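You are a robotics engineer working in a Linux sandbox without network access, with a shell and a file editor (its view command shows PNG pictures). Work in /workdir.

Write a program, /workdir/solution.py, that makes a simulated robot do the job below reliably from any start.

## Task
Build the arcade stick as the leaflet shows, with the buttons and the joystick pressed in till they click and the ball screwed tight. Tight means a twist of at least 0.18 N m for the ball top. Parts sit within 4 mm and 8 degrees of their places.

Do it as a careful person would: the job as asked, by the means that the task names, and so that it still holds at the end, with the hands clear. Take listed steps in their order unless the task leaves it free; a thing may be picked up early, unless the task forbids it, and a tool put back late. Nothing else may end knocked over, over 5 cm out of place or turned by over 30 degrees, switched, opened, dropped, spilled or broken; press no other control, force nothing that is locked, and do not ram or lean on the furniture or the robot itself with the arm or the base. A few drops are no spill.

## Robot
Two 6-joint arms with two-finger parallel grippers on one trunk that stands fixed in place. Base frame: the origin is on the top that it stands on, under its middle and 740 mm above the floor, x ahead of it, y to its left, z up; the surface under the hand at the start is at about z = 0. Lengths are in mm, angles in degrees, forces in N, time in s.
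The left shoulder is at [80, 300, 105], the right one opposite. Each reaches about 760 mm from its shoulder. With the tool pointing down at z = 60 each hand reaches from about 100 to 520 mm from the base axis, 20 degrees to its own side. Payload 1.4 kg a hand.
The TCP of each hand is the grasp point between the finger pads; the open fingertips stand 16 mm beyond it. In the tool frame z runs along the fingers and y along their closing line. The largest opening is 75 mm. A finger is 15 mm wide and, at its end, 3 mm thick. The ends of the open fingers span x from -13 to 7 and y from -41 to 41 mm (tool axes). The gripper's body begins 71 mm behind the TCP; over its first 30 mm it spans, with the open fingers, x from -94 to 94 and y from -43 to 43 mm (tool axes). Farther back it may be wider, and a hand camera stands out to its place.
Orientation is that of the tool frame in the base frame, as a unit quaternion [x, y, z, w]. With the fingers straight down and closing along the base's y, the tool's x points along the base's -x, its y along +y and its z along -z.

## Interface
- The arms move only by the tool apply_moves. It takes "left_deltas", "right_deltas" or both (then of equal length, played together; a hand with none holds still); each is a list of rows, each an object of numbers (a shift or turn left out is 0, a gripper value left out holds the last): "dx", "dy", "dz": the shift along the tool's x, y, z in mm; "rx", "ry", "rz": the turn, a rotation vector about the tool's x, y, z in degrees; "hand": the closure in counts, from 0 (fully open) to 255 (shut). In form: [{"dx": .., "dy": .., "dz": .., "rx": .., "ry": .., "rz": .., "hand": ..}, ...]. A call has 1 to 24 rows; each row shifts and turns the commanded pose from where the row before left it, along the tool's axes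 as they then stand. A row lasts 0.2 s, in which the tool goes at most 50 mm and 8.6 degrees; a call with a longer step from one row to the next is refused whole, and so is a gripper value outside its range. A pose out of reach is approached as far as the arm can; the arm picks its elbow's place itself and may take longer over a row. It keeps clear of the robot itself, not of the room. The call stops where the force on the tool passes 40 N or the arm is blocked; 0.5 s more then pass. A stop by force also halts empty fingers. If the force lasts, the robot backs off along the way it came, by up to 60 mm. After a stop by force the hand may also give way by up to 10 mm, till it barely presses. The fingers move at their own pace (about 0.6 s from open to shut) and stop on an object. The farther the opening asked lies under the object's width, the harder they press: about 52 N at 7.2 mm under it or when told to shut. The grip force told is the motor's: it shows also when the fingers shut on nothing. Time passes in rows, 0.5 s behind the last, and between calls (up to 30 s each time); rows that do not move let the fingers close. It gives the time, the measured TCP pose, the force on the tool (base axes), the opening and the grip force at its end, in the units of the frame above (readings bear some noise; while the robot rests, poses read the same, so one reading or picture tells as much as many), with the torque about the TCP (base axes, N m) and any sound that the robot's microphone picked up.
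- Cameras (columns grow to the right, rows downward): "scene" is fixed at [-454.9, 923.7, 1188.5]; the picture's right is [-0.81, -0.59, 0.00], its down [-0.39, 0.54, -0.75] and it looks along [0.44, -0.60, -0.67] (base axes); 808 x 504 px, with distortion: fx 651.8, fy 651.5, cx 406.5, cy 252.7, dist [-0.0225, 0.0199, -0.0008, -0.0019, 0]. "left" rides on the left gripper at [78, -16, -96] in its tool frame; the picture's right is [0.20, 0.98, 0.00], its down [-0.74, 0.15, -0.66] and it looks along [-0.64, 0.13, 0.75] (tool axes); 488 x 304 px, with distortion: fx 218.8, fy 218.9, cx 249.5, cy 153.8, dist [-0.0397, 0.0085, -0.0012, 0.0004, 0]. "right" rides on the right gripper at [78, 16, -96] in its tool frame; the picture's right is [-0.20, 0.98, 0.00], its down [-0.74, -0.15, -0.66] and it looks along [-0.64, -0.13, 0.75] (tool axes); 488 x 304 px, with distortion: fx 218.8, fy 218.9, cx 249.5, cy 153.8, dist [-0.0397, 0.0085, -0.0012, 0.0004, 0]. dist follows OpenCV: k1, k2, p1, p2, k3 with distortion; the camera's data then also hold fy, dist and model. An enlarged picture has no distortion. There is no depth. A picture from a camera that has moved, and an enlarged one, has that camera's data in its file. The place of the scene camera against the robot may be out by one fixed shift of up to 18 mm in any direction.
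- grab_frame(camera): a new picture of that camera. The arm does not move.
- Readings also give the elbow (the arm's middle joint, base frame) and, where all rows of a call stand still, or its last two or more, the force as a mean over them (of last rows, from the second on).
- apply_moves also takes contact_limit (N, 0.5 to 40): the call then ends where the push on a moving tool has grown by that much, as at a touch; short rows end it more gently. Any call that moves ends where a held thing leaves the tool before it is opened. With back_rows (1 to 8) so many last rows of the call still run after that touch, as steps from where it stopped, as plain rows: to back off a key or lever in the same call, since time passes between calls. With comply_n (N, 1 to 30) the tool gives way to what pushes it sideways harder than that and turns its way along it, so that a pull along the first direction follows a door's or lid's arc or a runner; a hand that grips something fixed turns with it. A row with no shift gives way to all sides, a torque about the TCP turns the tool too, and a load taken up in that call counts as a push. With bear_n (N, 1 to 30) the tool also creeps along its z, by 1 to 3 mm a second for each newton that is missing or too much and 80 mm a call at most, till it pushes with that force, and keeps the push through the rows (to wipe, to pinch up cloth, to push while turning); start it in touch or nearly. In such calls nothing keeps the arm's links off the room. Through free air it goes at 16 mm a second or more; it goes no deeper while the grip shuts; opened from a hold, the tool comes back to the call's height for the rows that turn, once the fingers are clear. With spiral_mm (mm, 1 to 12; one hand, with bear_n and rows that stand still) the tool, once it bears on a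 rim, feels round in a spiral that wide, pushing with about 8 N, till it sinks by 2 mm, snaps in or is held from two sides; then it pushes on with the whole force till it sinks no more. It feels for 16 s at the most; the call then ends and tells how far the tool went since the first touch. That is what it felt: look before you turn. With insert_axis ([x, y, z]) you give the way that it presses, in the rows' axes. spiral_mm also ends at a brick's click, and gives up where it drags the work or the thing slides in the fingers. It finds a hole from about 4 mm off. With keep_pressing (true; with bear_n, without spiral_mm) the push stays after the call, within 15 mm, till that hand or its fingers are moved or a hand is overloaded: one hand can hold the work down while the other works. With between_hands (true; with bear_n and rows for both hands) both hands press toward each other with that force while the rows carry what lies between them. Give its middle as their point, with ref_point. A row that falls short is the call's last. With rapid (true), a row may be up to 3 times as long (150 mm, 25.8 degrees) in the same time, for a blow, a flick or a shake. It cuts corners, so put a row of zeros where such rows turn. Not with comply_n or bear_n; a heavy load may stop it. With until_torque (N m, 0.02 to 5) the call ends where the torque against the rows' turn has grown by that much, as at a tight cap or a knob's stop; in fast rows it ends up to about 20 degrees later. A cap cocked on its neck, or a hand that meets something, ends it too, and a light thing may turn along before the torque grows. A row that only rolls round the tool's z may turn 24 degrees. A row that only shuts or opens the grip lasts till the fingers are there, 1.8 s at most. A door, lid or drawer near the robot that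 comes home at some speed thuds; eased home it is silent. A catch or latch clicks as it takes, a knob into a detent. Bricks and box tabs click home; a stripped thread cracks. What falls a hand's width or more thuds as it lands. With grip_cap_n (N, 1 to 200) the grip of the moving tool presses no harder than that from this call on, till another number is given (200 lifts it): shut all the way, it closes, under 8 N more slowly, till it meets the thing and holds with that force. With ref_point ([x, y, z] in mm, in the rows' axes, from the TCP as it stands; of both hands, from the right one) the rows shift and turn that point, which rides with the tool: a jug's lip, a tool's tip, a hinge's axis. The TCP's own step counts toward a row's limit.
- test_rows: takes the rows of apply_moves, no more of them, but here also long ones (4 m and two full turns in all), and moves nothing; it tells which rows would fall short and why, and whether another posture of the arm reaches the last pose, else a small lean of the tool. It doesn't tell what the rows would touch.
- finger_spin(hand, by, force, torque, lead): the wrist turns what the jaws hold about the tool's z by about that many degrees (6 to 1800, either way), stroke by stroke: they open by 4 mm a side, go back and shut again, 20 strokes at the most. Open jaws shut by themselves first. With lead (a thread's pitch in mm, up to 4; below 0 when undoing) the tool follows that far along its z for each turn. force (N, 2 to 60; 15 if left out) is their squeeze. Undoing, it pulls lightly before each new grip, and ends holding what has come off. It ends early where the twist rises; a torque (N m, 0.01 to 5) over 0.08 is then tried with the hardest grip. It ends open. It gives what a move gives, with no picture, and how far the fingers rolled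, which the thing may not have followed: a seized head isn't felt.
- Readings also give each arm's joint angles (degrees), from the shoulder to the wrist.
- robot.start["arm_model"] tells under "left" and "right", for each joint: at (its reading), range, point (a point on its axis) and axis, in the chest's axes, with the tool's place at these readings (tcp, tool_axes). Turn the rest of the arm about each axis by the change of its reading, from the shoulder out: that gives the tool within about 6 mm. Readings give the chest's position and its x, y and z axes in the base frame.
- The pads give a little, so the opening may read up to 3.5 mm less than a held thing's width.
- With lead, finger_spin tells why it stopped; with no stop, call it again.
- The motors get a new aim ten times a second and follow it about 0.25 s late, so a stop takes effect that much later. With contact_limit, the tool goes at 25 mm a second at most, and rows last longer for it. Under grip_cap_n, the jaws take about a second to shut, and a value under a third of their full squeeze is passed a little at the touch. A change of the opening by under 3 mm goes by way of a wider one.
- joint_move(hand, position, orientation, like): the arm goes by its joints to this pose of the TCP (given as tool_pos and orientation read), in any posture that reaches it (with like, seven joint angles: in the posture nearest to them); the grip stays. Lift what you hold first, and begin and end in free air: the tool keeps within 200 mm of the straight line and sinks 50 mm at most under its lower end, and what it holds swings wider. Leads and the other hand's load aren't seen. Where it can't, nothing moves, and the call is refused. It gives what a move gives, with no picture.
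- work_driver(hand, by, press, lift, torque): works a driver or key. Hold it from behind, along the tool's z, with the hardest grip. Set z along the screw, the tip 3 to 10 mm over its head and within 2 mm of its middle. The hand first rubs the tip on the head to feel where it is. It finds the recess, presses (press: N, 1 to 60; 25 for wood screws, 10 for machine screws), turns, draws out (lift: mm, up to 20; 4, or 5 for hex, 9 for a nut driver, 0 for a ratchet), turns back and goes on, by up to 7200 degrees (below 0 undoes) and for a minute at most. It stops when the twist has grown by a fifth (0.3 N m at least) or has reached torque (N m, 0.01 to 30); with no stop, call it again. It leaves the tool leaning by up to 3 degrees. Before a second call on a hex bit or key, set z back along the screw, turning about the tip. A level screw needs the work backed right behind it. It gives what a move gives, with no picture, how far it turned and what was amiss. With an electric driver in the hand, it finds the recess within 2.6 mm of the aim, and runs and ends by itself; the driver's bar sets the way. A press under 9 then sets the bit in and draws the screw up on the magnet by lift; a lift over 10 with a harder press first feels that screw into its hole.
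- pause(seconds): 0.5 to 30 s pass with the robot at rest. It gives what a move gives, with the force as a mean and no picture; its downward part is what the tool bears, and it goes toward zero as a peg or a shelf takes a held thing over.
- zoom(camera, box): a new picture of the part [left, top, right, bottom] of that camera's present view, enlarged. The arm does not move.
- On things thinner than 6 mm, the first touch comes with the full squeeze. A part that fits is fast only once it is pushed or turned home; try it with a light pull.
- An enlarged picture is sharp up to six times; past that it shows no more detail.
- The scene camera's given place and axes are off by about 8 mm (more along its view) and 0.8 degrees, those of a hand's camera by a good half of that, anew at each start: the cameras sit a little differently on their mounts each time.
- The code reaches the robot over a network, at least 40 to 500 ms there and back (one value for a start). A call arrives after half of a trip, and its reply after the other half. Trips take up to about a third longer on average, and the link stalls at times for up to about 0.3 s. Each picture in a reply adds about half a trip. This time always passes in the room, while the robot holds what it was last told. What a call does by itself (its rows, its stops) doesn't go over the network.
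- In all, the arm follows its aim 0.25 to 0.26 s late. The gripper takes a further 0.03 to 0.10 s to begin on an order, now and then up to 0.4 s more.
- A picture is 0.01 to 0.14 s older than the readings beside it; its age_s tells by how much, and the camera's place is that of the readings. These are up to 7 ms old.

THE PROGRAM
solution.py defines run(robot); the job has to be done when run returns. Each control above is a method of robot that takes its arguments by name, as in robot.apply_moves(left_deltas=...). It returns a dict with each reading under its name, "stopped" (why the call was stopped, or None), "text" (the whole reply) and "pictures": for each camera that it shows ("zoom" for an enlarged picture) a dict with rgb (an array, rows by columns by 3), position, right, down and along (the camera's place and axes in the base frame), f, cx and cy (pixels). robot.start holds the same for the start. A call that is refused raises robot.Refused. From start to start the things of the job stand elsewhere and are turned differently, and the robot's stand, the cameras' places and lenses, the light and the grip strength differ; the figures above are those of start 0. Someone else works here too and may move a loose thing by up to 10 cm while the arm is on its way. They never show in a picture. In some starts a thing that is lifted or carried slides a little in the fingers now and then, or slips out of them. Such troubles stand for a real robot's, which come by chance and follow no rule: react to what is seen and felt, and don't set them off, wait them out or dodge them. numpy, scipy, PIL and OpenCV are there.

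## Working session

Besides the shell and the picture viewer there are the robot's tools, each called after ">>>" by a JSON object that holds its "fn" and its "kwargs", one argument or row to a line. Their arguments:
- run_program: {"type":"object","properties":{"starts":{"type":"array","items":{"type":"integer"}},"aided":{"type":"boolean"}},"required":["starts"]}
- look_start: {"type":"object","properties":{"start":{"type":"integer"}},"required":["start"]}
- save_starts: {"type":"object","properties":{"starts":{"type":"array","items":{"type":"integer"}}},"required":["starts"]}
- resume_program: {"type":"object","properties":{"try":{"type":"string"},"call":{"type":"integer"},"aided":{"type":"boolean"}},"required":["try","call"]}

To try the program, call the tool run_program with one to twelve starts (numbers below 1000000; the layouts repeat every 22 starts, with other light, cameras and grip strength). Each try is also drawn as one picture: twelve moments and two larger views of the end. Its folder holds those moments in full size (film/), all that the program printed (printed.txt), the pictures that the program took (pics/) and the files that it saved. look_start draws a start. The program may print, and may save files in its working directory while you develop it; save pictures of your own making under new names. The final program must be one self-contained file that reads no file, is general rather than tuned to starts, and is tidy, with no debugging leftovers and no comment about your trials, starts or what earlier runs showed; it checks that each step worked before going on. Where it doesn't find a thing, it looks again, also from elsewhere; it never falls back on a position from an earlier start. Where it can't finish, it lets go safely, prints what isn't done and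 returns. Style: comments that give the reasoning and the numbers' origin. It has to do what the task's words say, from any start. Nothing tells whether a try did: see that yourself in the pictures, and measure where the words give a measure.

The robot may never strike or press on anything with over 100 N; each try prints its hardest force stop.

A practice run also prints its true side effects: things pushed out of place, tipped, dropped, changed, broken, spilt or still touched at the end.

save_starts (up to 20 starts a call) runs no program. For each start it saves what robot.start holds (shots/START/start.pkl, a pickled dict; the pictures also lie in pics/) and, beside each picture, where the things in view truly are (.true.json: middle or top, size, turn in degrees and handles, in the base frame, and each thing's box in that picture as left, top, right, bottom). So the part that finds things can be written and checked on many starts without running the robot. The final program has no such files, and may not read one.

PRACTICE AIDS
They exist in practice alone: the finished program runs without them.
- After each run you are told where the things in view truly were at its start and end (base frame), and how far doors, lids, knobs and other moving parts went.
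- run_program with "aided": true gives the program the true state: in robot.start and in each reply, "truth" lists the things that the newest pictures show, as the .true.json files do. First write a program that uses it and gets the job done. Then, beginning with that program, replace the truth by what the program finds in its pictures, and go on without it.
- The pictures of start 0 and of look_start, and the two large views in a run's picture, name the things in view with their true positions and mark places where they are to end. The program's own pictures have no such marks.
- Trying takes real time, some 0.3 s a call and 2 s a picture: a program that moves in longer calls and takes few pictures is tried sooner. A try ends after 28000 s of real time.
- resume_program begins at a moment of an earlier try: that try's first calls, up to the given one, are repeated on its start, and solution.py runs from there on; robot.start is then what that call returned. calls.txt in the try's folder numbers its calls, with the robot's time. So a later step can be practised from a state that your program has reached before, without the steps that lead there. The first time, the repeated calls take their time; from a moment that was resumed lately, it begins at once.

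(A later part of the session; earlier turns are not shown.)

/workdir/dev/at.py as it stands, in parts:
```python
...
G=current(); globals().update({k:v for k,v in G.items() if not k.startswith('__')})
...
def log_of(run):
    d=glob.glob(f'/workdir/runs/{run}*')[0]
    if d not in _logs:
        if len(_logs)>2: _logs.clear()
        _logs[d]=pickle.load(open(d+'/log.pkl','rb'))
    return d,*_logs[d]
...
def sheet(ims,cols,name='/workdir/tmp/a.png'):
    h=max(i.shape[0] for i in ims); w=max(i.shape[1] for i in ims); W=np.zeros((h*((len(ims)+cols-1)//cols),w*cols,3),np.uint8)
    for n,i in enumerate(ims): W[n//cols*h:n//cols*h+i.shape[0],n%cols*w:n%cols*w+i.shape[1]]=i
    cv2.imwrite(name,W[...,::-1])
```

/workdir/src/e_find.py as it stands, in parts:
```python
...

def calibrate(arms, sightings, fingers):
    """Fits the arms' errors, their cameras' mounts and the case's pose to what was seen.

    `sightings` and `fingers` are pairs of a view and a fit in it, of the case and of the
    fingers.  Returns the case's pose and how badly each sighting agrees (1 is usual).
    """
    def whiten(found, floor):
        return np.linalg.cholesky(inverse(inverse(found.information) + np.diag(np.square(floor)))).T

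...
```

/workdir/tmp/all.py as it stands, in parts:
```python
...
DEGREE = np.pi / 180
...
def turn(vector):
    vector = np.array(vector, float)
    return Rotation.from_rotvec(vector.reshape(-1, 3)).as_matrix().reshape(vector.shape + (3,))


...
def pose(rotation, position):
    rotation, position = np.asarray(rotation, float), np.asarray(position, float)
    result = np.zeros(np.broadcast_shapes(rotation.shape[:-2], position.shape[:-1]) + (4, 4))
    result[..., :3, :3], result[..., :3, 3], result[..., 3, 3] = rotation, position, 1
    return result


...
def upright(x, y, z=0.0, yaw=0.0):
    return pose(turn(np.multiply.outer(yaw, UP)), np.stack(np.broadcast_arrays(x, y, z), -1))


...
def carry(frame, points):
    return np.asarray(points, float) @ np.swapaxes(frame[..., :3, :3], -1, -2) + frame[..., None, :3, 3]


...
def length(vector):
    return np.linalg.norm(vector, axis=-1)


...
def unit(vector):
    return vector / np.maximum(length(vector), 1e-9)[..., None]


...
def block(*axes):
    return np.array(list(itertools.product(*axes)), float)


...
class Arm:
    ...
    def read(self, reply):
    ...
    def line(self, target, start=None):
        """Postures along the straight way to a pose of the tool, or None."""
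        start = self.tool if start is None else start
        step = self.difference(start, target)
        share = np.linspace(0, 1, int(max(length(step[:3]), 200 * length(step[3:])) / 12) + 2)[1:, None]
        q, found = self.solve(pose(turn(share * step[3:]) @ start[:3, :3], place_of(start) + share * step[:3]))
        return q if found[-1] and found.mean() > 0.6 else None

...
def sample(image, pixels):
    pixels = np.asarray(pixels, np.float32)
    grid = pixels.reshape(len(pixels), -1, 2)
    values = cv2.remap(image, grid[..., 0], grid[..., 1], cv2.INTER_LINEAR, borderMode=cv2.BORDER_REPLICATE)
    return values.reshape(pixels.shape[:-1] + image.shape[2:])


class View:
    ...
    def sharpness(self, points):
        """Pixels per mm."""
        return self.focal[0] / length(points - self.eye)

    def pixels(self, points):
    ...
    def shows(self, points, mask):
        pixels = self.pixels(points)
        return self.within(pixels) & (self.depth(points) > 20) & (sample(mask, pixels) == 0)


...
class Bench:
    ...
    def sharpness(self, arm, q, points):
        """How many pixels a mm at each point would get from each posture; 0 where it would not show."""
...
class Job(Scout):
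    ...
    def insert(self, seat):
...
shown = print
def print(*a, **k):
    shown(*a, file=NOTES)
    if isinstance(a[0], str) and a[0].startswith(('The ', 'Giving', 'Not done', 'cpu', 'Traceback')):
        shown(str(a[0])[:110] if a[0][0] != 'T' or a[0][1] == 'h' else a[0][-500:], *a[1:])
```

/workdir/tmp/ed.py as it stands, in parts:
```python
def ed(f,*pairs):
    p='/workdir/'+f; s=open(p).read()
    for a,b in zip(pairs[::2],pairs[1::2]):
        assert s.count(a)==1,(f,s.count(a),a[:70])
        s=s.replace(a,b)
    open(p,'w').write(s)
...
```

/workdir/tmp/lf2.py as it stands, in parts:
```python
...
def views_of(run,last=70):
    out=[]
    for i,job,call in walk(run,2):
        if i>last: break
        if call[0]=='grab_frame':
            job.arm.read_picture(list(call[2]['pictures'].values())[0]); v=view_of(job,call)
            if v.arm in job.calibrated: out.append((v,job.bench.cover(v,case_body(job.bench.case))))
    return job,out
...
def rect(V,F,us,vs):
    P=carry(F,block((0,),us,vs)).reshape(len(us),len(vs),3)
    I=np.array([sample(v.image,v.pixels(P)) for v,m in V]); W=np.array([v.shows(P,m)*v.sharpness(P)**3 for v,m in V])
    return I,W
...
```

```bash
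cd /workdir; cat src/j_job.py; cat dev/main.py
```

```text
# ---------------------------------------------------------------- the job

TIP = np.array([0.0, 0.0, 16.0])    # between the fingertips, in the tool's frame
FIRM, GRIP, WASHER_GRIP, TURNING_GRIP = 200, 200, 30, 15   # caps on the grip; 200 lifts the cap
# The ball has to bear 0.18 N m.  The reading has up to 0.1 of the wrist's own friction in it,
# and as much again is margin.
TIGHT = 0.38
# Where a blocked part is tried next, from the place that the picture gives.
DITHER = np.array([(0, 0, 0), (0, 0, 0), (1.3, 0, 0), (-0.7, 1.2, 0), (-0.7, -1.2, 0)])


class Job(Scout):
    intent = None   # the tool's pose that the present step works toward

    def build(self):
        """Goes through the leaflet's steps; returns the seats that are not done."""
        try:
            self.calibrate()
            for seat in SEATS:
                self.persist(seat)
                self.bench.done += 1
                checkpoint(self, "seat")  # dev
        except Setback as setback:
            print(f"Giving up: {setback}.")
        self.withdraw()
        return SEATS[self.bench.done:]

    def persist(self, seat):
        for setbacks in range(8):
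            try:
                if setbacks:
                    self.recover(seat, setbacks)
                if seat not in SEATS[:self.bench.filled]:
                    if not self.load:
                        self.fetch(seat)
                    self.insert(seat)
                return self.fasten(seat)
            except Setback as setback:
                print(f"The {seat.kind.name}: {setback}.")
                self.note("SETBACK")  # dev
                if self.intent is not None:
                    self.bench.shunned.append((self.arm, self.intent))
                self.intent = None
        raise Setback(f"the {seat.kind.name} could not be fitted")

    def holds(self, kind):
        """The pads give by up to 3.5 mm, and a button is 4 mm thinner beside its flange."""
        return max(3, kind.width - 7.5) < self.arm.opening < kind.width + 3

    def let_go(self, rise):
        self.load = None
        self.lift(rise, min(self.arm.opening + 10, FULL_OPENING), 2)

    def recover(self, seat, setbacks):
        """Gets the hand into free air, and what is known back in line with what is there."""
        arm, bench = self.arm, self.bench
        if self.load and not self.holds(self.load.kind):
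            bench.lose(self.load.kind, place_of(arm.tool), 110)
            # Lost over its seat, it may have fallen in; the check of the seat will tell.
            bench.filled += int(apart(place_of(arm.tool), carry(bench.case, [seat.place])[0]) < 20)
            self.load = None
        if self.load:
            self.lift(50)
        else:
            self.let_go(30)
        if not bench.case_known:
            self.find_case_again()
        if self.load and setbacks % 2 == 0:
            self.put_down(seat)

    def withdraw(self):
        """Sets down what is still held and takes both hands away from the work."""
        try:
            if self.load and self.holds(self.load.kind):
                self.put_down(SEATS[self.bench.filled])
            self.let_go(20)
            headings = np.array([0, -20, 20, 40, 60])[:, None] * np.eye(6)[0] * DEGREE
            self.use(self.arms[1])
            options = parked(self.arm) + headings
            room = clearance(self.arm, options, self.bench.solids(self.arm), hand_spheres(FULL_OPENING))
            self.travel(options[room.argmax()])
        except Setback as setback:
            print(f"The hands could not be taken away: {setback}.")

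    # ---- taking a part

    def fetch(self, seat):
        """Takes up a part for this seat, by way of stopovers where no single grip will do."""
        bench, kind = self.bench, seat.kind
        for _ in range(8):
            self.search(bench.complete, bench.looks_due)
            bench.looks_due = 0
            if not self.search(lambda: bench.parts(kind), 8):
                bench.lose(kind, place_of(bench.case), 250)
                if not self.search(lambda: bench.parts(kind), 14):
                    bench.filled += 1   # it may be in its seat after all; the check of the seat will tell
                    raise Setback("it was not found")
            chosen = plan(bench, self.calibrated, seat)
            self.note("---", kind.name, chosen.arm.side, round(chosen.cost, 1), chosen.direct, chosen.part.middle, "pitch", round(180 - tilt_of(chosen.tool) / DEGREE), "tilt", round(tilt_of(chosen.part.frame) / DEGREE))  # dev
            self.use(chosen.arm)
            if self.take(chosen.part, chosen.tool):
                if chosen.direct:
                    return
                self.put_down(seat)
        raise Setback("no grip brings it to its seat")

    def aim_grip(self, known, tool):
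        """Looks closely at a part: the part, its pose as seen from here and the grip on it; None if it isn't as known."""
        bench, kind, middle, was = self.bench, known.kind, known.middle, known.frame
        self.survey()
        view = self.look(middle)
        bench.take_in(view)
        for part in bench.parts(kind):
            along = part.frame[:3, 2] @ was[:3, 2]
            if length(part.middle - middle) < 12 and (abs(along) if kind is SLEEVE else along) > 0.94:
                # Far out the arm's height is in doubt by some mm, so the part's apparent size has a say too.
                found = fit(view, part.frame, kind.pieces, [3, 3, 2.5] + [0.5 * DEGREE] * 3, 2,
                            shift(*part.middle), bench.hiding(view, part))
                self.note("seen", middle_of(kind, found.pose) - middle, middle_of(kind, found.pose) - part.middle, round(part.sharpness, 1), round(found.support, 2))  # dev
                if found.support < 0.5:
                    raise Setback("it does not show from there")
                seen = middle_of(kind, found.pose)
                turned = wrap(yaw_of(part.frame) - yaw_of(was), np.pi) * (abs(was[2, 2]) < 0.5)
                return part, shift(*(seen - part.middle)) @ part.frame, upright(*seen, turned) @ shift(*-middle) @ tool
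        return None

    def take(self, known, tool):
        """Takes up a part with this grip, unless it turns out not to be as known; tells which."""
        arm, bench, kind = self.arm, self.bench, known.kind
        self.intent = tool
        # A leaning hand looks from farther back along its fingers, so that the part stays in the picture.
        self.hover(shift(*-45 * level(tool[:3, 2])) @ tool, max(100 - tool[2, 3], 55), kind.width + JAW_ROOM)
        aimed = self.aim_grip(known, tool)
        if not aimed or not arm.solve(aimed[2])[1]:
            self.note("not as known")  # dev
            return False
        part, frame, tool = aimed
        arm.follow(np.vstack([arm.solve(tool)[0], climb(arm, tool, tool[2, 3] + 25)])[::-1], 14.0)
        arm.trim(np.zeros(3), place_of(tool), across=1.5, tries=3)
        if length(place_of(arm.tool - tool)) > 5:
            raise Setback("the hand does not get to it")
        if kind is WASHER and part.frame[2, 3] < bench.floor(part.middle) + 1:
            arm.sink(TIP, tip_height(arm.tool) - frame[2, 3] + 3)   # it lies flat, so the fingertips touch down
        held = inverse(arm.tool) @ frame
        arm.fingers(0, 6, grip_cap_n=WASHER_GRIP if kind is WASHER else GRIP)
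        self.note("gripped", Arm.difference(tool, arm.tool), arm.opening)  # dev
        if not self.holds(kind):
            raise Setback(f"the fingers closed to {arm.opening} mm")
        bench.loose.remove(part)
        self.load, self.intent = Load(kind, shift(y=-middle_of(kind, held)[1]) @ held), None
        return True

    def see_load(self, view, off):
        kind, held = self.load
        found = sight_load(view, kind, held, off)
        self.note("held", view, found, view.tool @ held)  # dev
        if not self.holds(kind) or found.support < 0.5:
            raise Setback("it does not show between the fingers")
        self.load = Load(kind, inverse(view.tool) @ found.pose)

    def put_down(self, seat):
        """Sets the load down on the table, as upright as the hand can hold it."""
        arm, bench, (kind, held) = self.arm, self.bench, self.load
        tool = self.intent = plan_put_down(bench, self.calibrated, arm, seat, held)
        self.hover(tool, 70)
        self.see_load(self.look(), 4)
        self.see_load(self.look(place_of(arm.tool)), 2)
        outline = carry(tool @ self.load.held, np.vstack([piece.points for piece in kind.pieces]))
        tool = shift(z=-min(outline[:, 2].min(), tip_height(tool) - 1)) @ tool
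        arm.go(shift(z=10) @ tool)
        arm.go(shift(z=-1.5) @ tool, 4.0, free=False)
        frame = arm.tool @ self.load.held
        tilt = settle(kind, frame)[0]
        middle = level(middle_of(kind, frame)) + dict(kind.fallen).get(tilt, kind.height / 2) * UP
        yaw = np.arctan2(frame[1, 2], frame[0, 2]) if tilt else yaw_of(frame)
        bench.loose.append(Part(kind, resting(kind, middle, yaw, tilt), SURE))
        self.note("put down", place_of(frame), round(tilt_of(frame) / DEGREE))  # dev
        self.intent = None
        self.let_go(40)

    # ---- bringing it into its seat

    def see_case(self, view, off):
        """The case as seen from here, which is what counts for aiming from here."""
        before = self.bench.case
        case = self.bench.sight_case(view, self.cover(view), off)
        if case is None:
            self.bench.case_known = False
            raise Setback("the case does not show")
        self.note("case", Arm.difference(before, case))  # dev
        if apart(place_of(case), place_of(before)) > 15 or abs(wrap(yaw_of(case) - yaw_of(before))) > 6 * DEGREE:
            raise Setback("the case has been moved")
        return case

    def insert(self, seat):
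        arm, bench, kind = self.arm, self.bench, seat.kind
        homes = upright(*seat.place, YAWS)
        costs = seating_costs(bench, arm, seat, bench.case @ homes @ inverse(self.load.held))
        if kind is JOYSTICK:
            costs[np.arange(len(YAWS)) % 6 > 0] = np.inf
        if costs.min() == np.inf:
            raise Setback("as it is held, it cannot be brought to its seat")
        home = homes[costs.argmin()]
        self.intent = bench.case @ home @ inverse(self.load.held)
        self.hover(self.intent, seat.entry + 20)
        view = self.look()
        self.see_load(view, 4)
        case = self.see_case(view, 5)
        self.link.heard = ""

        def offset():
            return untwist(inverse(case @ home) @ arm.tool @ self.load.held)

        for dither in DITHER:
            if length(offset()[:2]) > 4 or length(offset()[3:5]) > 4 * DEGREE or not 2 < offset()[2] - seat.entry < 9:
                arm.go(case @ home @ shift(z=seat.entry + 5) @ inverse(self.load.held), 8.0)
            view = self.look(place_of(arm.tool @ self.load.held))
            self.see_load(view, 2)
            case = self.see_case(view, 3)
            foot, tool = place_of(self.load.held), case @ home @ inverse(self.load.held)
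            self.note("seen", offset())  # dev
            arm.trim(foot, carry(case @ home, [dither + seat.rim * UP])[0], seat.entry + 3.5 - seat.rim, 0.7,
                     yaw_of(tool) if kind is JOYSTICK else None)
            self.note("trimmed", offset())  # dev
            # Stopped by a rim, the soft arm presses with about half a newton for each mm that is left.
            arm.sink(foot, offset()[2] - max(seat.stop, seat.rim - 12))
            self.note("sunk", offset())  # dev
            # The ball goes on by 4 mm only, too little to tell by its height.
            if offset()[2] < seat.rim - (1 if kind is BALL else 4.5) and (kind is not BALL or arm.pinned(foot)):
                break
            if offset()[2] < seat.entry + 2:
                arm.sink(foot, offset()[2] - seat.entry - 5)
        else:
            raise Setback("it does not go in")
        if seat.stop < seat.rim - 12:
            arm.go(case @ home @ shift(z=seat.stop) @ inverse(self.load.held), 5.0, free=False)
            self.note("lowered", offset())  # dev
        bench.filled, self.intent = bench.filled + 1, None
        self.let_go(22 if kind in BUTTON_KINDS else 45 if kind is WASHER else 35)

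    # ---- making it fast

    def check_seat(self, seat):
        """Looks from above whether the part is in its seat; returns the seat's pose as seen from there."""
        bench, kind = self.bench, seat.kind
        top = carry(bench.case, [seat.place])[0] + kind.height * UP
        if apart(place_of(self.arm.tool), top) > 25:
            tools = seat_grips(bench, seat)
            costs = np.array([pose_costs(bench, arm, tools, (seat.stop, 40), kind.width + 7) + LEANING_COSTS[:, None]
                              for arm in self.calibrated])
            number, *best = np.unravel_index(costs.argmin(), costs.shape)
            self.use(self.calibrated[number])
            self.hover(tools[tuple(best)], 50, kind.width + 10)
            self.see_case(self.look(), 5)
        view = self.look(top)
        home = self.see_case(view, 5) @ shift(*seat.place)
        spread = [1, 1, 3] + [1 * DEGREE] * 3
        # Until it is made fast, a button stands 2 mm high and the ball 6.
        found = max((fit(view, home @ shift(z=rise), seated_pieces(seat), spread, 3 * view.sharpness(top))
                     for rise in (1, 5)), key=lambda each: each.support)
        self.note("seated", view, found, home)  # dev
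        if found.support > 0.55:
            return home
        bench.filled -= 1
        hanging = fit(view, home @ shift(z=seat.rim), kind.pieces, spread, 3 * view.sharpness(top))
        if hanging.support > 0.6:
            bench.loose.append(Part(kind, hanging.pose, SURE))
        else:
            bench.lose(kind, top, 110)
        raise Setback("it is not in its seat")

    def fasten(self, seat):
        home = self.check_seat(seat)
        if seat is BALL_SEAT:
            self.screw(home)
            self.check_seat(seat)
        elif seat in SNAP_SEATS and "snap" not in self.link.heard:
            self.press_home(seat, home)

    def press_home(self, seat, home):
        """A button is pressed with the shut fingertips, the joystick by its shaft; the catches take 6 to 12 N."""
        arm, is_stick = self.arm, seat is STICK_SEAT
        contact = place_of(home) + (JOYSTICK.grip - JOYSTICK.below + 2 if is_stick else seat.kind.height) * UP
        rotation = arm.tool[:3, :3]
        arm.go(pose(rotation, contact - rotation @ TIP), 6.0, 25 if is_stick else 0, 3, free=False)
        if is_stick:
            arm.fingers(0, 4, grip_cap_n=FIRM)
        for force in (8, 11, 14, 18):
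            if "snap" not in self.link.heard:
                arm.press(TIP, force)
                self.note("pressed", np.r_[carry(arm.tool, [TIP])[0] - contact, 0, 0, 0], force)  # dev
        arm.aim = None
        self.lift(40, 25, 2) if is_stick else self.lift(15)
        if "snap" not in self.link.heard:
            raise Setback("it has not clicked")

    # ---- the ball

    def sweep(self, arm, frame, held):
        """Postures that turn a held part clockwise about its axis, 5 degrees each, and which of them will do."""
        q, found = arm.solve(frame @ upright(0, 0, 0, -np.arange(72) * 5 * DEGREE) @ inverse(held))
        room = clearance(arm, q, self.bench.solids(arm), hand_spheres(BALL.width + 25))
        return q, found & (arm.range_left(q) > 2 * DEGREE) & (q[:, 2] > 28 * DEGREE) & (room > 2)

    def stroke(self, postures):
        """Turns the ball through these postures, or till it resists.  Returns how many it has passed.

        The light grip slips at about 0.3 N m, so the stroke cannot strip the thread or turn the case.
        """
        arm = self.arm
        try:
            arm.follow(postures, 38.0, free=False, until_torque=0.25, grip_cap_n=TURNING_GRIP)
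        except Setback as stop:
            self.note("stroke", stop)  # dev
            arm.anchor()
        return np.abs(postures - arm.q).sum(1).argmin()

    def longest_stroke(self, home):
        best = (-np.inf,)
        for arm in self.calibrated:
            # The wrist's dead sector points at the arm's base; the sweep begins there.
            away = np.arctan2(*(place_of(home) - arm.base)[1::-1])
            frame = upright(*place_of(home), away + np.pi)
            for tool, leaning in zip(grips_on(BALL, frame, np.zeros(1))[:, 0], LEANING_COSTS):
                q, good = self.sweep(arm, frame, inverse(tool) @ frame)
                numbers = np.flatnonzero(good)
                run = max(np.split(numbers, np.flatnonzero(np.diff(numbers) > 1) + 1), key=len)
                worth = len(run) - 2 * leaning + 5 * (arm is self.arm)
                if len(run) > 10 and worth > best[0]:
                    best = (worth, arm, q[run], carry(inverse(tool), [place_of(frame) + BALL_MIDDLE * UP])[0])
        if len(best) == 1:
            raise Setback("no hand can turn it")
        return best[1:]

    def screw(self, home):
        """Turns the ball down stroke by stroke, about six and a half turns, till it is tight."""
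        home = home @ shift(z=2.5)   # halfway down the thread
        arm, q, middle = self.longest_stroke(home)
        if arm is not self.arm:
            self.use(arm)
            self.hover(arm.tool_for(q[len(q) // 2]), 50, BALL.width + 25)
            home = self.see_case(self.look(), 5) @ shift(*BALL_SEAT.place) @ shift(z=2.5)
            arm, q, middle = self.longest_stroke(home)
        self.hover(arm.tool_for(q[0]), 35, BALL.width + 25)
        arm.go(arm.tool_for(q[0]))
        turned, resisted = 0, False
        while turned < 9 * 72:
            arm.aim_at(arm.aim)
            arm.trim(middle, place_of(home) + BALL_MIDDLE * UP, across=0.9)
            arm.fingers(0, 4, grip_cap_n=TURNING_GRIP)
            if not self.holds(BALL):
                raise Setback("the fingers have missed it")
            # Tested here, at a stroke's start, the wrist has all its range left for twisting.
            if (resisted or turned > 5.5 * 72) and self.tighten():
                return self.let_go(40)
            reached = self.stroke(q[np.abs(q - arm.q).sum(1).argmin():])
            turned, resisted = turned + max(reached, 10), np.abs(q[-1] - arm.q).max() > 10 * DEGREE
            self.note("stroke", np.r_[carry(arm.tool, [middle])[0] - place_of(home) - BALL_MIDDLE * UP, 0, 0, 0], reached * 5, turned * 5, arm.torque, arm.opening)  # dev
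            arm.follow(q[np.abs(q - arm.q).sum(1).argmin()::-1], 38.0, BALL.width + 25, 2)
        raise Setback("it does not get tight")

    def tighten(self):
        """Twists the ball with a firm grip, a few degrees at a time, till it has borne TIGHT three times running."""
        arm, borne = self.arm, []
        arm.fingers(0, 3, grip_cap_n=FIRM)
        while len(borne) < 20:
            # The pads and the thread creep, so about two thirds of what is asked are left to read.
            borne.append(arm.wring(2 * TIGHT))
            self.note("wrung", np.round(arm.torque, 2).tolist(), arm.opening, round(arm.q[5] / DEGREE, 1))  # dev
            if borne[-1] < TIGHT / 2 or min(([0, 0] + borne)[-3:]) >= TIGHT:
                break
        arm.aim_at(arm.q + arm.bias)
        return min(borne[-3:]) >= TIGHT and self.holds(BALL)


def run(robot):
    undone = Job(robot).build()
    print("Not done: " + ", ".join(seat.kind.name for seat in undone) if undone else "The arcade stick is built.")
def run(robot):
    robot = Log(robot); t0 = time.process_time()
    try:
        real_run(robot)
    except Exception:
        print(traceback.format_exc())
    finally:
        print('cpu', round(time.process_time() - t0)); robot.save()
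```

```bash
cd /workdir; cat tmp/lf2.py; cat dev/at.py; cat dev/lib.py; cat tmp/plans.py; cat dev/build.py; cat dev/fk.sh; ls runs shots
```

```text
exec(open('dev/at.py').read())
from scipy.optimize import minimize
def views_of(run,last=70):
    out=[]
    for i,job,call in walk(run,2):
        if i>last: break
        if call[0]=='grab_frame':
            job.arm.read_picture(list(call[2]['pictures'].values())[0]); v=view_of(job,call)
            if v.arm in job.calibrated: out.append((v,job.bench.cover(v,case_body(job.bench.case))))
    return job,out
def board(x,y,yaw,lean): return upright(x,y,0,yaw)@pose(turn([0,lean,0]),(0,0,0))
def rect(V,F,us,vs):
    P=carry(F,block((0,),us,vs)).reshape(len(us),len(vs),3)
    I=np.array([sample(v.image,v.pixels(P)) for v,m in V]); W=np.array([v.shows(P,m)*v.sharpness(P)**3 for v,m in V])
    return I,W
if __name__=='__main__':
  ims=[]
  for run in ('022_start53','022_start47','022_start52'):
    job,V=views_of(run); y=job.bench.case[1,3]
    def cost(p):
        I,W=rect(V,board(p[0],y,p[1]*DEGREE/4,p[2]*DEGREE/2),np.arange(-170,171,4.),np.arange(10,200,4.)); g=I.mean(-1)
        g=np.array([cv2.GaussianBlur(a,(0,0),.7)-cv2.GaussianBlur(a,(0,0),5) for a in g]); W=np.array([cv2.erode((w>0).astype(np.uint8),np.ones((7,7),np.uint8))*w for w in W])**.5
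        s=(g*W).sum(0); return -(s**2-((g*W)**2).sum(0)).sum()/((W.sum(0)**2-(W**2).sum(0)).sum())
    st=min(([x,a,70] for x in range(490,570,6) for a in range(-24,25,8)),key=cost)
    p=minimize(cost,st,method='Nelder-Mead',options=dict(initial_simplex=np.vstack([st,st+4*np.eye(3)]),xatol=.2,fatol=1e-7)).x
    print(run,y,p/[1,4,2])
    I,W=rect(V,board(p[0],y,p[1]*DEGREE/4,p[2]*DEGREE/2),np.arange(280,-280,-.5),np.arange(310,-15,-.5))
    W=W**2; im=np.clip((I*W[...,None]).sum(0)/(W.sum(0)[...,None]+1e-9)*190,0,255).astype(np.uint8).transpose(1,0,2).copy(); ims.append(im)
  pickle.dump(ims,open('tmp/lf.pkl','wb')); sheet([ims[0],ims[1][330:]],1)
"""at(run, n) -> job as of the last checkpoint with the arms read up to call n, the View of that call (if any), its truth."""
import glob,pickle,sys,types,cv2,numpy as np
def current():
    src=''.join(open(f).read() for f in sorted(glob.glob('/workdir/src/[a-z]_*.py')))
    m=types.ModuleType('sol'); sys.modules['sol']=m; open('/workdir/tmp/all.py','w').write(src); exec(compile(src,'/workdir/tmp/all.py','exec'),m.__dict__); return m.__dict__
G=current(); globals().update({k:v for k,v in G.items() if not k.startswith('__')})
np.set_printoptions(precision=2,suppress=True,linewidth=200)
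_logs={}
def log_of(run):
    d=glob.glob(f'/workdir/runs/{run}*')[0]
    if d not in _logs:
        if len(_logs)>2: _logs.clear()
        _logs[d]=pickle.load(open(d+'/log.pkl','rb'))
    return d,*_logs[d]
class R: pass
def side_of(k): return k.get('hand') or k.get('camera') or ('left' if 'left_deltas' in k else 'right' if 'right_deltas' in k else None)
def view_of(job,call):
    n,k,r=call; p=list(r['pictures'].values())[0]
    return View(dict(p,rgb=cv2.imdecode(p['rgb'],1)),job.arms[k['camera']=='right'])
def walk(run,n):
    """yields (number, job, call) from the last checkpoint before n on"""
    d,start,calls=log_of(run); cks=sorted(glob.glob(d+'/ck_*.bin')); ck=([c for c in cks if int(c.split('ck_')[1][:4])<n] or cks[:1])[-1]
    r=R(); job,_=load_state(r,open(ck,'rb').read()); r.t=0; r.calls=[]; side=None
    for i,(name,k,rep) in enumerate(calls,1):
        side=side_of(k) or side
        if side: job.arm=job.arms[side=='right']
        if i<n-40: continue
        if not isinstance(rep,str) and 'left_tool_pos' in rep: job.arm.read(rep)
        if i>=n: yield i,job,(name,k,rep)
def at(run,n):
    i,job,call=next(walk(run,n))
    return job,(view_of(job,call) if call[0] in('zoom','grab_frame') else None),call[2].get('truth')
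def show(v,k=1,gain=200): return cv2.resize(np.clip(v.image*gain,0,255).astype(np.uint8),None,fx=k,fy=k,interpolation=cv2.INTER_CUBIC)
def draw(im,view,frame,pieces,k=1,mask=None):
    P,N,T,W,E=trace(view,frame,pieces,view.cover() if mask is None else mask)
    if len(P)>1:
        px=view.pixels(carry(frame,P)); off,st=find_edges(view,px,N,T,E,2)
        for u,ok in zip(px,(st>.012)&(abs(off)<1.1)): cv2.circle(im,tuple(((u+.5)*k-.5).round().astype(int).tolist()),1,(0,255,0) if ok else (255,0,255),-1)
    return im
def outline(im,mask,k=1):
    for c in cv2.findContours(mask,cv2.RETR_LIST,cv2.CHAIN_APPROX_SIMPLE)[0]: cv2.polylines(im,[((c+.5)*k).astype(np.int32)],True,(255,255,0),1)
    return im
def sheet(ims,cols,name='/workdir/tmp/a.png'):
    h=max(i.shape[0] for i in ims); w=max(i.shape[1] for i in ims); W=np.zeros((h*((len(ims)+cols-1)//cols),w*cols,3),np.uint8)
    for n,i in enumerate(ims): W[n//cols*h:n//cols*h+i.shape[0],n%cols*w:n%cols*w+i.shape[1]]=i
    cv2.imwrite(name,W[...,::-1])
import glob,pickle,json,sys,time
_src=''.join(open(f).read() for f in sorted(glob.glob('/workdir/src/[a-y]_*.py')))
open('/workdir/tmp/all.py','w').write(_src)
exec(compile(_src,'/workdir/tmp/all.py','exec'))
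np.set_printoptions(precision=2,suppress=True,linewidth=200)
class Dummy:
    def __init__(s,start): s.start=start
class Fixed:
    q=way=None; opening=75
    def __init__(s,p): s.mount=np.eye(4); s.T=camera_pose(p)
    def tool_for(s,*a): return s.T
def show(v,k=1,gain=200): return cv2.resize(np.clip(v.image*gain,0,255).astype(np.uint8),None,fx=k,fy=k,interpolation=cv2.INTER_CUBIC)
def draw(im,v,frame,pieces,k=1,mask=None,col=(0,255,255)):
    P=trace(v,frame,pieces,v.cover() if mask is None else mask)[0]
    for u in v.pixels(carry(frame,P)):
        x,y=((u+.5)*k-.5).round().astype(int)
        if 0<=y<im.shape[0] and 0<=x<im.shape[1]: cv2.circle(im,(x,y),int(k>1.5),col,-1)
    return im
def sheet(ims,cols,name='tmp/a.png'):
    h=max(i.shape[0] for i in ims); w=max(i.shape[1] for i in ims); W=np.zeros((h*((len(ims)+cols-1)//cols),w*cols,3),np.uint8)
    for n,i in enumerate(ims): W[n//cols*h:n//cols*h+i.shape[0],n%cols*w:n%cols*w+i.shape[1]]=i
    cv2.imwrite(name,W[...,::-1])
exec(open('/workdir/dev/lib.py').read())
TRUTH=pickle.load(open('/workdir/tmp/truth.pkl','rb'))
NAMED={k.name:k for k in KINDS}
def kind_of(t): return NAMED.get(t['name'].replace('arcade ','').replace('small ','').replace(' unit',''))
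def setup(s):
    st=pickle.load(open(f'/workdir/shots/{s}/start.pkl','rb'))
    arms=[Arm(Dummy(st),x) for x in('left','right')]
    b=Bench(arms); T=TRUTH[s]; c=[t for t in T if 'case' in t['name']][0]
    b.case=upright(*c['centre'][:2],52,c['yaw']*DEGREE); b.unnoticed*=0
    b.loose=[Part(kind_of(t),upright(*t['centre'][:2],14*(kind_of(t) is WASHER),t['yaw']*DEGREE),1) for t in T if kind_of(t)]
    return arms,b
if __name__=='__main__':
  for s in map(int,sys.argv[1:]) if sys.argv[1:] else range(22):
    arms,b=setup(s); out=[]; t0=time.time()
    for seat in SEATS:
        if not b.parts(seat.kind): out.append('-'); b.filled+=1; continue
        try:
            p=plan(b,arms,seat); b.loose.remove(p.part)
            out.append('%s%s%.0f/%.0f'%(p.arm.side[0],'' if p.direct else '*',p.cost,180-tilt_of(p.tool)/DEGREE))
        except Setback as e: out.append('NONE'+str(b.parts(seat.kind)[0].middle[:2].round()))
        b.filled+=1
    print(s,' '.join(out),'%.0fs'%(time.time()-t0),flush=True)
import glob,sys,base64
src='\n\n'.join(open(f).read().strip('\n')+'\n' for f in sorted(glob.glob('/workdir/src/[a-y]_*.py')))
if len(sys.argv)>1 and sys.argv[1]!='final':
    src+=open('/workdir/src/z_dev.py').read()
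    ck=base64.b64encode(open(sys.argv[2],'rb').read()).decode() if len(sys.argv)>2 else ''
    src+='\nCHECKPOINT = base64.b64decode(%r)\n'%ck+open(sys.argv[1]).read()
else:
    src=''.join(l for l in src.splitlines(True) if not l.rstrip().endswith('# dev'))
open('/workdir/solution.py','w').write(src)
compile(src,'solution.py','exec')
#!/bin/bash
# usage: fk.sh "layout seed opts" ...
cd /workdir; i=0
printf '%s\n' "$@" | OMP_NUM_THREADS=1 OPENBLAS_NUM_THREADS=1 xargs -P2 -I{} sh -c 'python3 dev/fake.py {} > "tmp/fake/$(echo {} | tr " " _).txt" 2>&1'
for a in "$@"; do grep -E -- "${PAT:-^The|Giving|Error|File|RESULT|put down|dev:|WORLD}" "tmp/fake/$(echo $a | tr ' ' _).txt" | cut -c1-170; done
runs:
002_start1
004_start1
005_start11
005_start7
005_start8
006_start1
007_start1
007_start10
007_start15
008_start7
009_start7
010_start2
011_start1
012_start2
013_start1
014_start1
015_start2
015_start23
016_start1
017_start1
018_start1
019_start1
020_start1
021_start1
022_start44
022_start45
022_start46
022_start47
022_start48
022_start49
022_start50
022_start51
022_start52
022_start53
022_start54
022_start55
023_start50
024_start50

shots:
0
1
10
11
12
13
14
15
16
17
18
19
2
20
21
3
4
5
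6
7
8
9
```

View /workdir/start0/pics/000_scene.png

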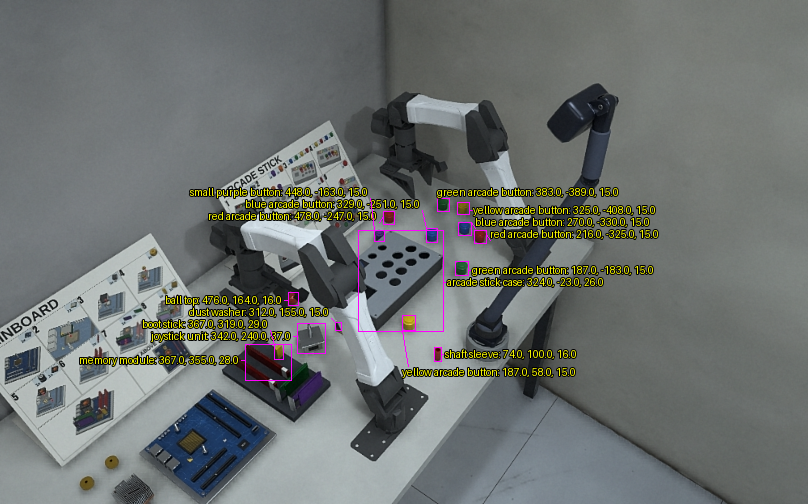

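View /workdir/tmp/a.png

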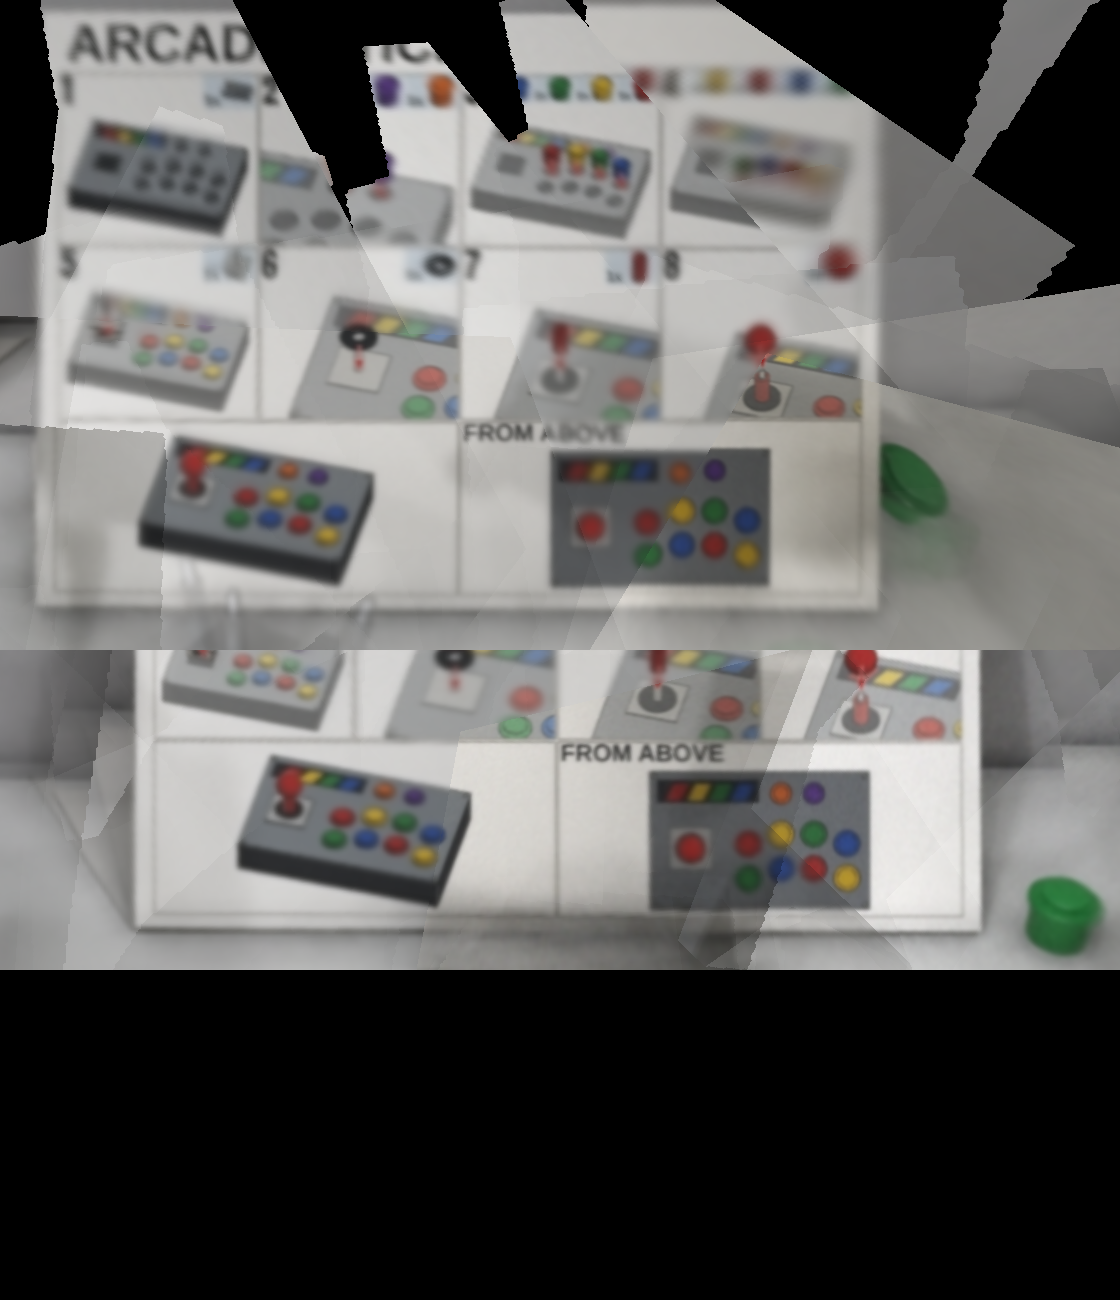

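```bash
cd /workdir; cat tmp/ed.py; cat > tmp/e.py <<'EOF'
exec(open('/workdir/tmp/ed.py').read())
open('/workdir/src/d_models.py','a').write('''

# The leaflet is a loose board that leans back behind the case.  Its frame lies in the board, at
# the middle of its lower edge, with z up the slope; these are its two dark pictures (y and z).
LEAFLET_LEAN, LEAFLET_HALF, LEAFLET_HEIGHT = 30 * DEGREE, 211.0, 310.0
LEAFLET_PICTURES = ([(-46.5, 85), (-155.5, 85), (-155.5, 17), (-46.5, 17)],
                    [(141, 92), (42.5, 73), (42.5, 58.5), (58.5, 17.5), (159.5, 37.5), (159.5, 52.5)])


def leaning(x, y=0.0, yaw=0.0):
    return upright(x, y, 0, yaw) @ pose(turn([0, LEAFLET_LEAN, 0]), np.zeros(3))
''')
ed('e_find.py','''def calibrate(arms, sightings, fingers):''','''def find_leaflet(views, masks, case):
    """The leaflet's pose, by the edges of its dark pictures in all these views, or None."""
    marks = []
    for outline in LEAFLET_PICTURES:
        corners = np.insert(np.array(outline, float), 0, 0, 1)
        for corner, side in zip(corners, np.roll(corners, -1, 0) - corners):
            outward = unit(np.cross(side, [1, 0, 0])) * np.sign(np.cross(side, [1, 0, 0]) @ (corner - corners.mean(0)))
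            count = int(length(side) / 25) + 1
            marks += [(corner + side * (i + 0.5) / count, outward) for i in range(count)]
    points, normals = np.moveaxis(marks, 1, 0)
    best = np.array([530, case[1, 3], 0])
    # First coarsely, in steps that the gap between a pair of probes bridges, then finely.
    for spans, counts, probe in (((60, 200, 12 * DEGREE), (21, 67, 9), 5.0), ((6, 6, 3 * DEGREE), (9, 9, 9), 2.0)):
        options = best + block(*[np.linspace(-span, span, count) for span, count in zip(spans, counts)])
        inside, outside = (carry(leaning(*options.T), points + side * probe * normals) for side in (-1, 1))
        contrast, seen = np.zeros((2,) + inside.shape[:2])
        for view, mask in zip(views, masks):
            dark, light = (sample(view.image.min(2), view.pixels(each)) for each in (inside, outside))
            weights = view.shows(inside, mask) * view.sharpness(inside) ** 2
            contrast += weights * np.clip(1 - dark / (light + 0.01), -0.4, 0.4)
            seen += weights
        scores = (contrast / (seen + 0.1)).mean(1)
        best = options[scores.argmax()]
    print("dev: leaflet", best * [1, 1, 57.3], round(scores.max(), 2))  # dev
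    return leaning(*best) if scores.max() > 0.15 else None


def calibrate(arms, sightings, fingers):''')
EOF
python3 tmp/e.py; cat > tmp/lf3.py <<'EOF'
exec(open('tmp/lf2.py').read().split("if __name__")[0])
import time
G['print']=shown
ims=[]
for s in range(44,56):
    d,start,calls=log_of(f'022_start{s}')
    if not glob.glob(d+'/ck_*.bin'): shown(s,'no ck'); continue
    job,V=views_of(f'022_start{s}',40); t=time.time()
    F=find_leaflet([v for v,m in V],[m for v,m in V],job.bench.case); shown(s,len(V),job.bench.case[:2,3],round(time.time()-t,1))
    if F is not None:
        I,W=rect(V,F,np.arange(240,-240,-1.),np.arange(120,-10,-1.)); W=W**2
        im=np.clip((I*W[...,None]).sum(0)/(W.sum(0)[...,None]+1e-9)*190,0,255).astype(np.uint8).transpose(1,0,2).copy()
        for u in (-211,211): cv2.line(im,(240-u,0),(240-u,40),(255,0,0),1)
        ims.append(im)
sheet(ims,2)
EOF
python3 tmp/lf3.py
```

```text
def ed(f,*pairs):
    p='/workdir/'+f; s=open(p).read()
    for a,b in zip(pairs[::2],pairs[1::2]):
        assert s.count(a)==1,(f,s.count(a),a[:70])
        s=s.replace(a,b)
    open(p,'w').write(s)
def between(f,a,b,new):
    p='/workdir/'+f; s=open(p).read(); assert s.count(a)==1,(f,s.count(a),a); i=s.index(a); j=s.index(b,i) if b else len(s)
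    open(p,'w').write(s[:i]+new+s[j:])
44 no ckTraceback (most recent call last):
  File "/workdir/tmp/e.py", line 14, in <module>
    ed('e_find.py','''def calibrate(arms, sightings, fingers):''','''def find_leaflet(views, masks, case):
    ~~^^^^^^^^^^^^^^^^^^^^^^^^^^^^^^^^^^^^^^^^^^^^^^^^^^^^^^^^^^^^^^^^^^^^^^^^^^^^^^^^^^^^^^^^^^^^^^^^^^^^
        """The leaflet's pose, by the edges of its dark pictures in all these views, or None."""
        ^^^^^^^^^^^^^^^^^^^^^^^^^^^^^^^^^^^^^^^^^^^^^^^^^^^^^^^^^^^^^^^^^^^^^^^^^^^^^^^^^^^^^^^^
    ...<24 lines>...
    
    
    def calibrate(arms, sightings, fingers):''')
    ^^^^^^^^^^^^^^^^^^^^^^^^^^^^^^^^^^^^^^^^^^^^
  File "<string>", line 2, in ed
FileNotFoundError: [Errno 2] No such file or directory: '/workdir/e_find.py'
Traceback (most recent call last):
  File "/workdir/tmp/lf3.py", line 9, in <module>
    F=find_leaflet([v for v,m in V],[m for v,m in V],job.bench.case); shown(s,len(V),job.bench.case[:2,3],round(time.time()-t,1))
      ^^^^^^^^^^^^
NameError: name 'find_leaflet' is not defined
```

```bash
cd /workdir; python3 - <<'EOF'
s=open('tmp/e.py').read()
i=s.index("open('/workdir/src/d_models.py'"); j=s.index("ed('e_find.py'")
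open('tmp/e.py','w').write(s[:i]+s[j:].replace("ed('e_find.py'","ed('src/e_find.py'"))
EOF
python3 tmp/e.py; tail -18 src/d_models.py; python3 tmp/lf3.py
```

```text
    return pieces


def case_body(case):
    return carry(case, block((-CASE_HALF[0], CASE_HALF[0]), (-CASE_HALF[1], CASE_HALF[1]), (-CASE_HEIGHT, 0)))




# The leaflet is a loose board that leans back behind the case.  Its frame lies in the board, at
# the middle of its lower edge, with z up the slope; these are its two dark pictures (y and z).
LEAFLET_LEAN, LEAFLET_HALF, LEAFLET_HEIGHT = 30 * DEGREE, 211.0, 310.0
LEAFLET_PICTURES = ([(-46.5, 85), (-155.5, 85), (-155.5, 17), (-46.5, 17)],
                    [(141, 92), (42.5, 73), (42.5, 58.5), (58.5, 17.5), (159.5, 37.5), (159.5, 52.5)])


def leaning(x, y=0.0, yaw=0.0):
    return upright(x, y, 0, yaw) @ pose(turn([0, LEAFLET_LEAN, 0]), np.zeros(3))
44 no ck
dev: leaflet [525.5  -47.34   1.5 ] 0.36
45 14 [323.67 -29.16] 1.8
dev: leaflet [519.5   16.8    0.75] 0.36
46 14 [333.84  27.42] 1.5
dev: leaflet [522.5  -75.98   1.5 ] 0.33
47 14 [344.63 -78.98] 1.5
dev: leaflet [531.5  -38.82   0.  ] 0.33
48 13 [218.06 -35.76] 1.3
dev: leaflet [519.5  -23.32  -0.75] 0.37
49 13 [326.03 -35.44] 1.5
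dev: leaflet [ 533.   -233.03    0.  ] 0.36
50 14 [ 313.9  -252.72] 1.5
dev: leaflet [527.   -39.2    0.75] 0.36
51 14 [326.12 -22.51] 1.4
dev: leaflet [ 528.5  -227.28   -0.75] 0.36
52 14 [ 297.57 -239.41] 1.5
dev: leaflet [ 515.  -241.1    0. ] 0.36
53 14 [ 267.21 -292.59] 1.5
dev: leaflet [519.5   27.64   0.75] 0.37
54 14 [342.22 -45.09] 1.5
dev: leaflet [ 533.   -169.23   -0.75] 0.34
55 14 [ 304.9  -146.49] 1.5
```

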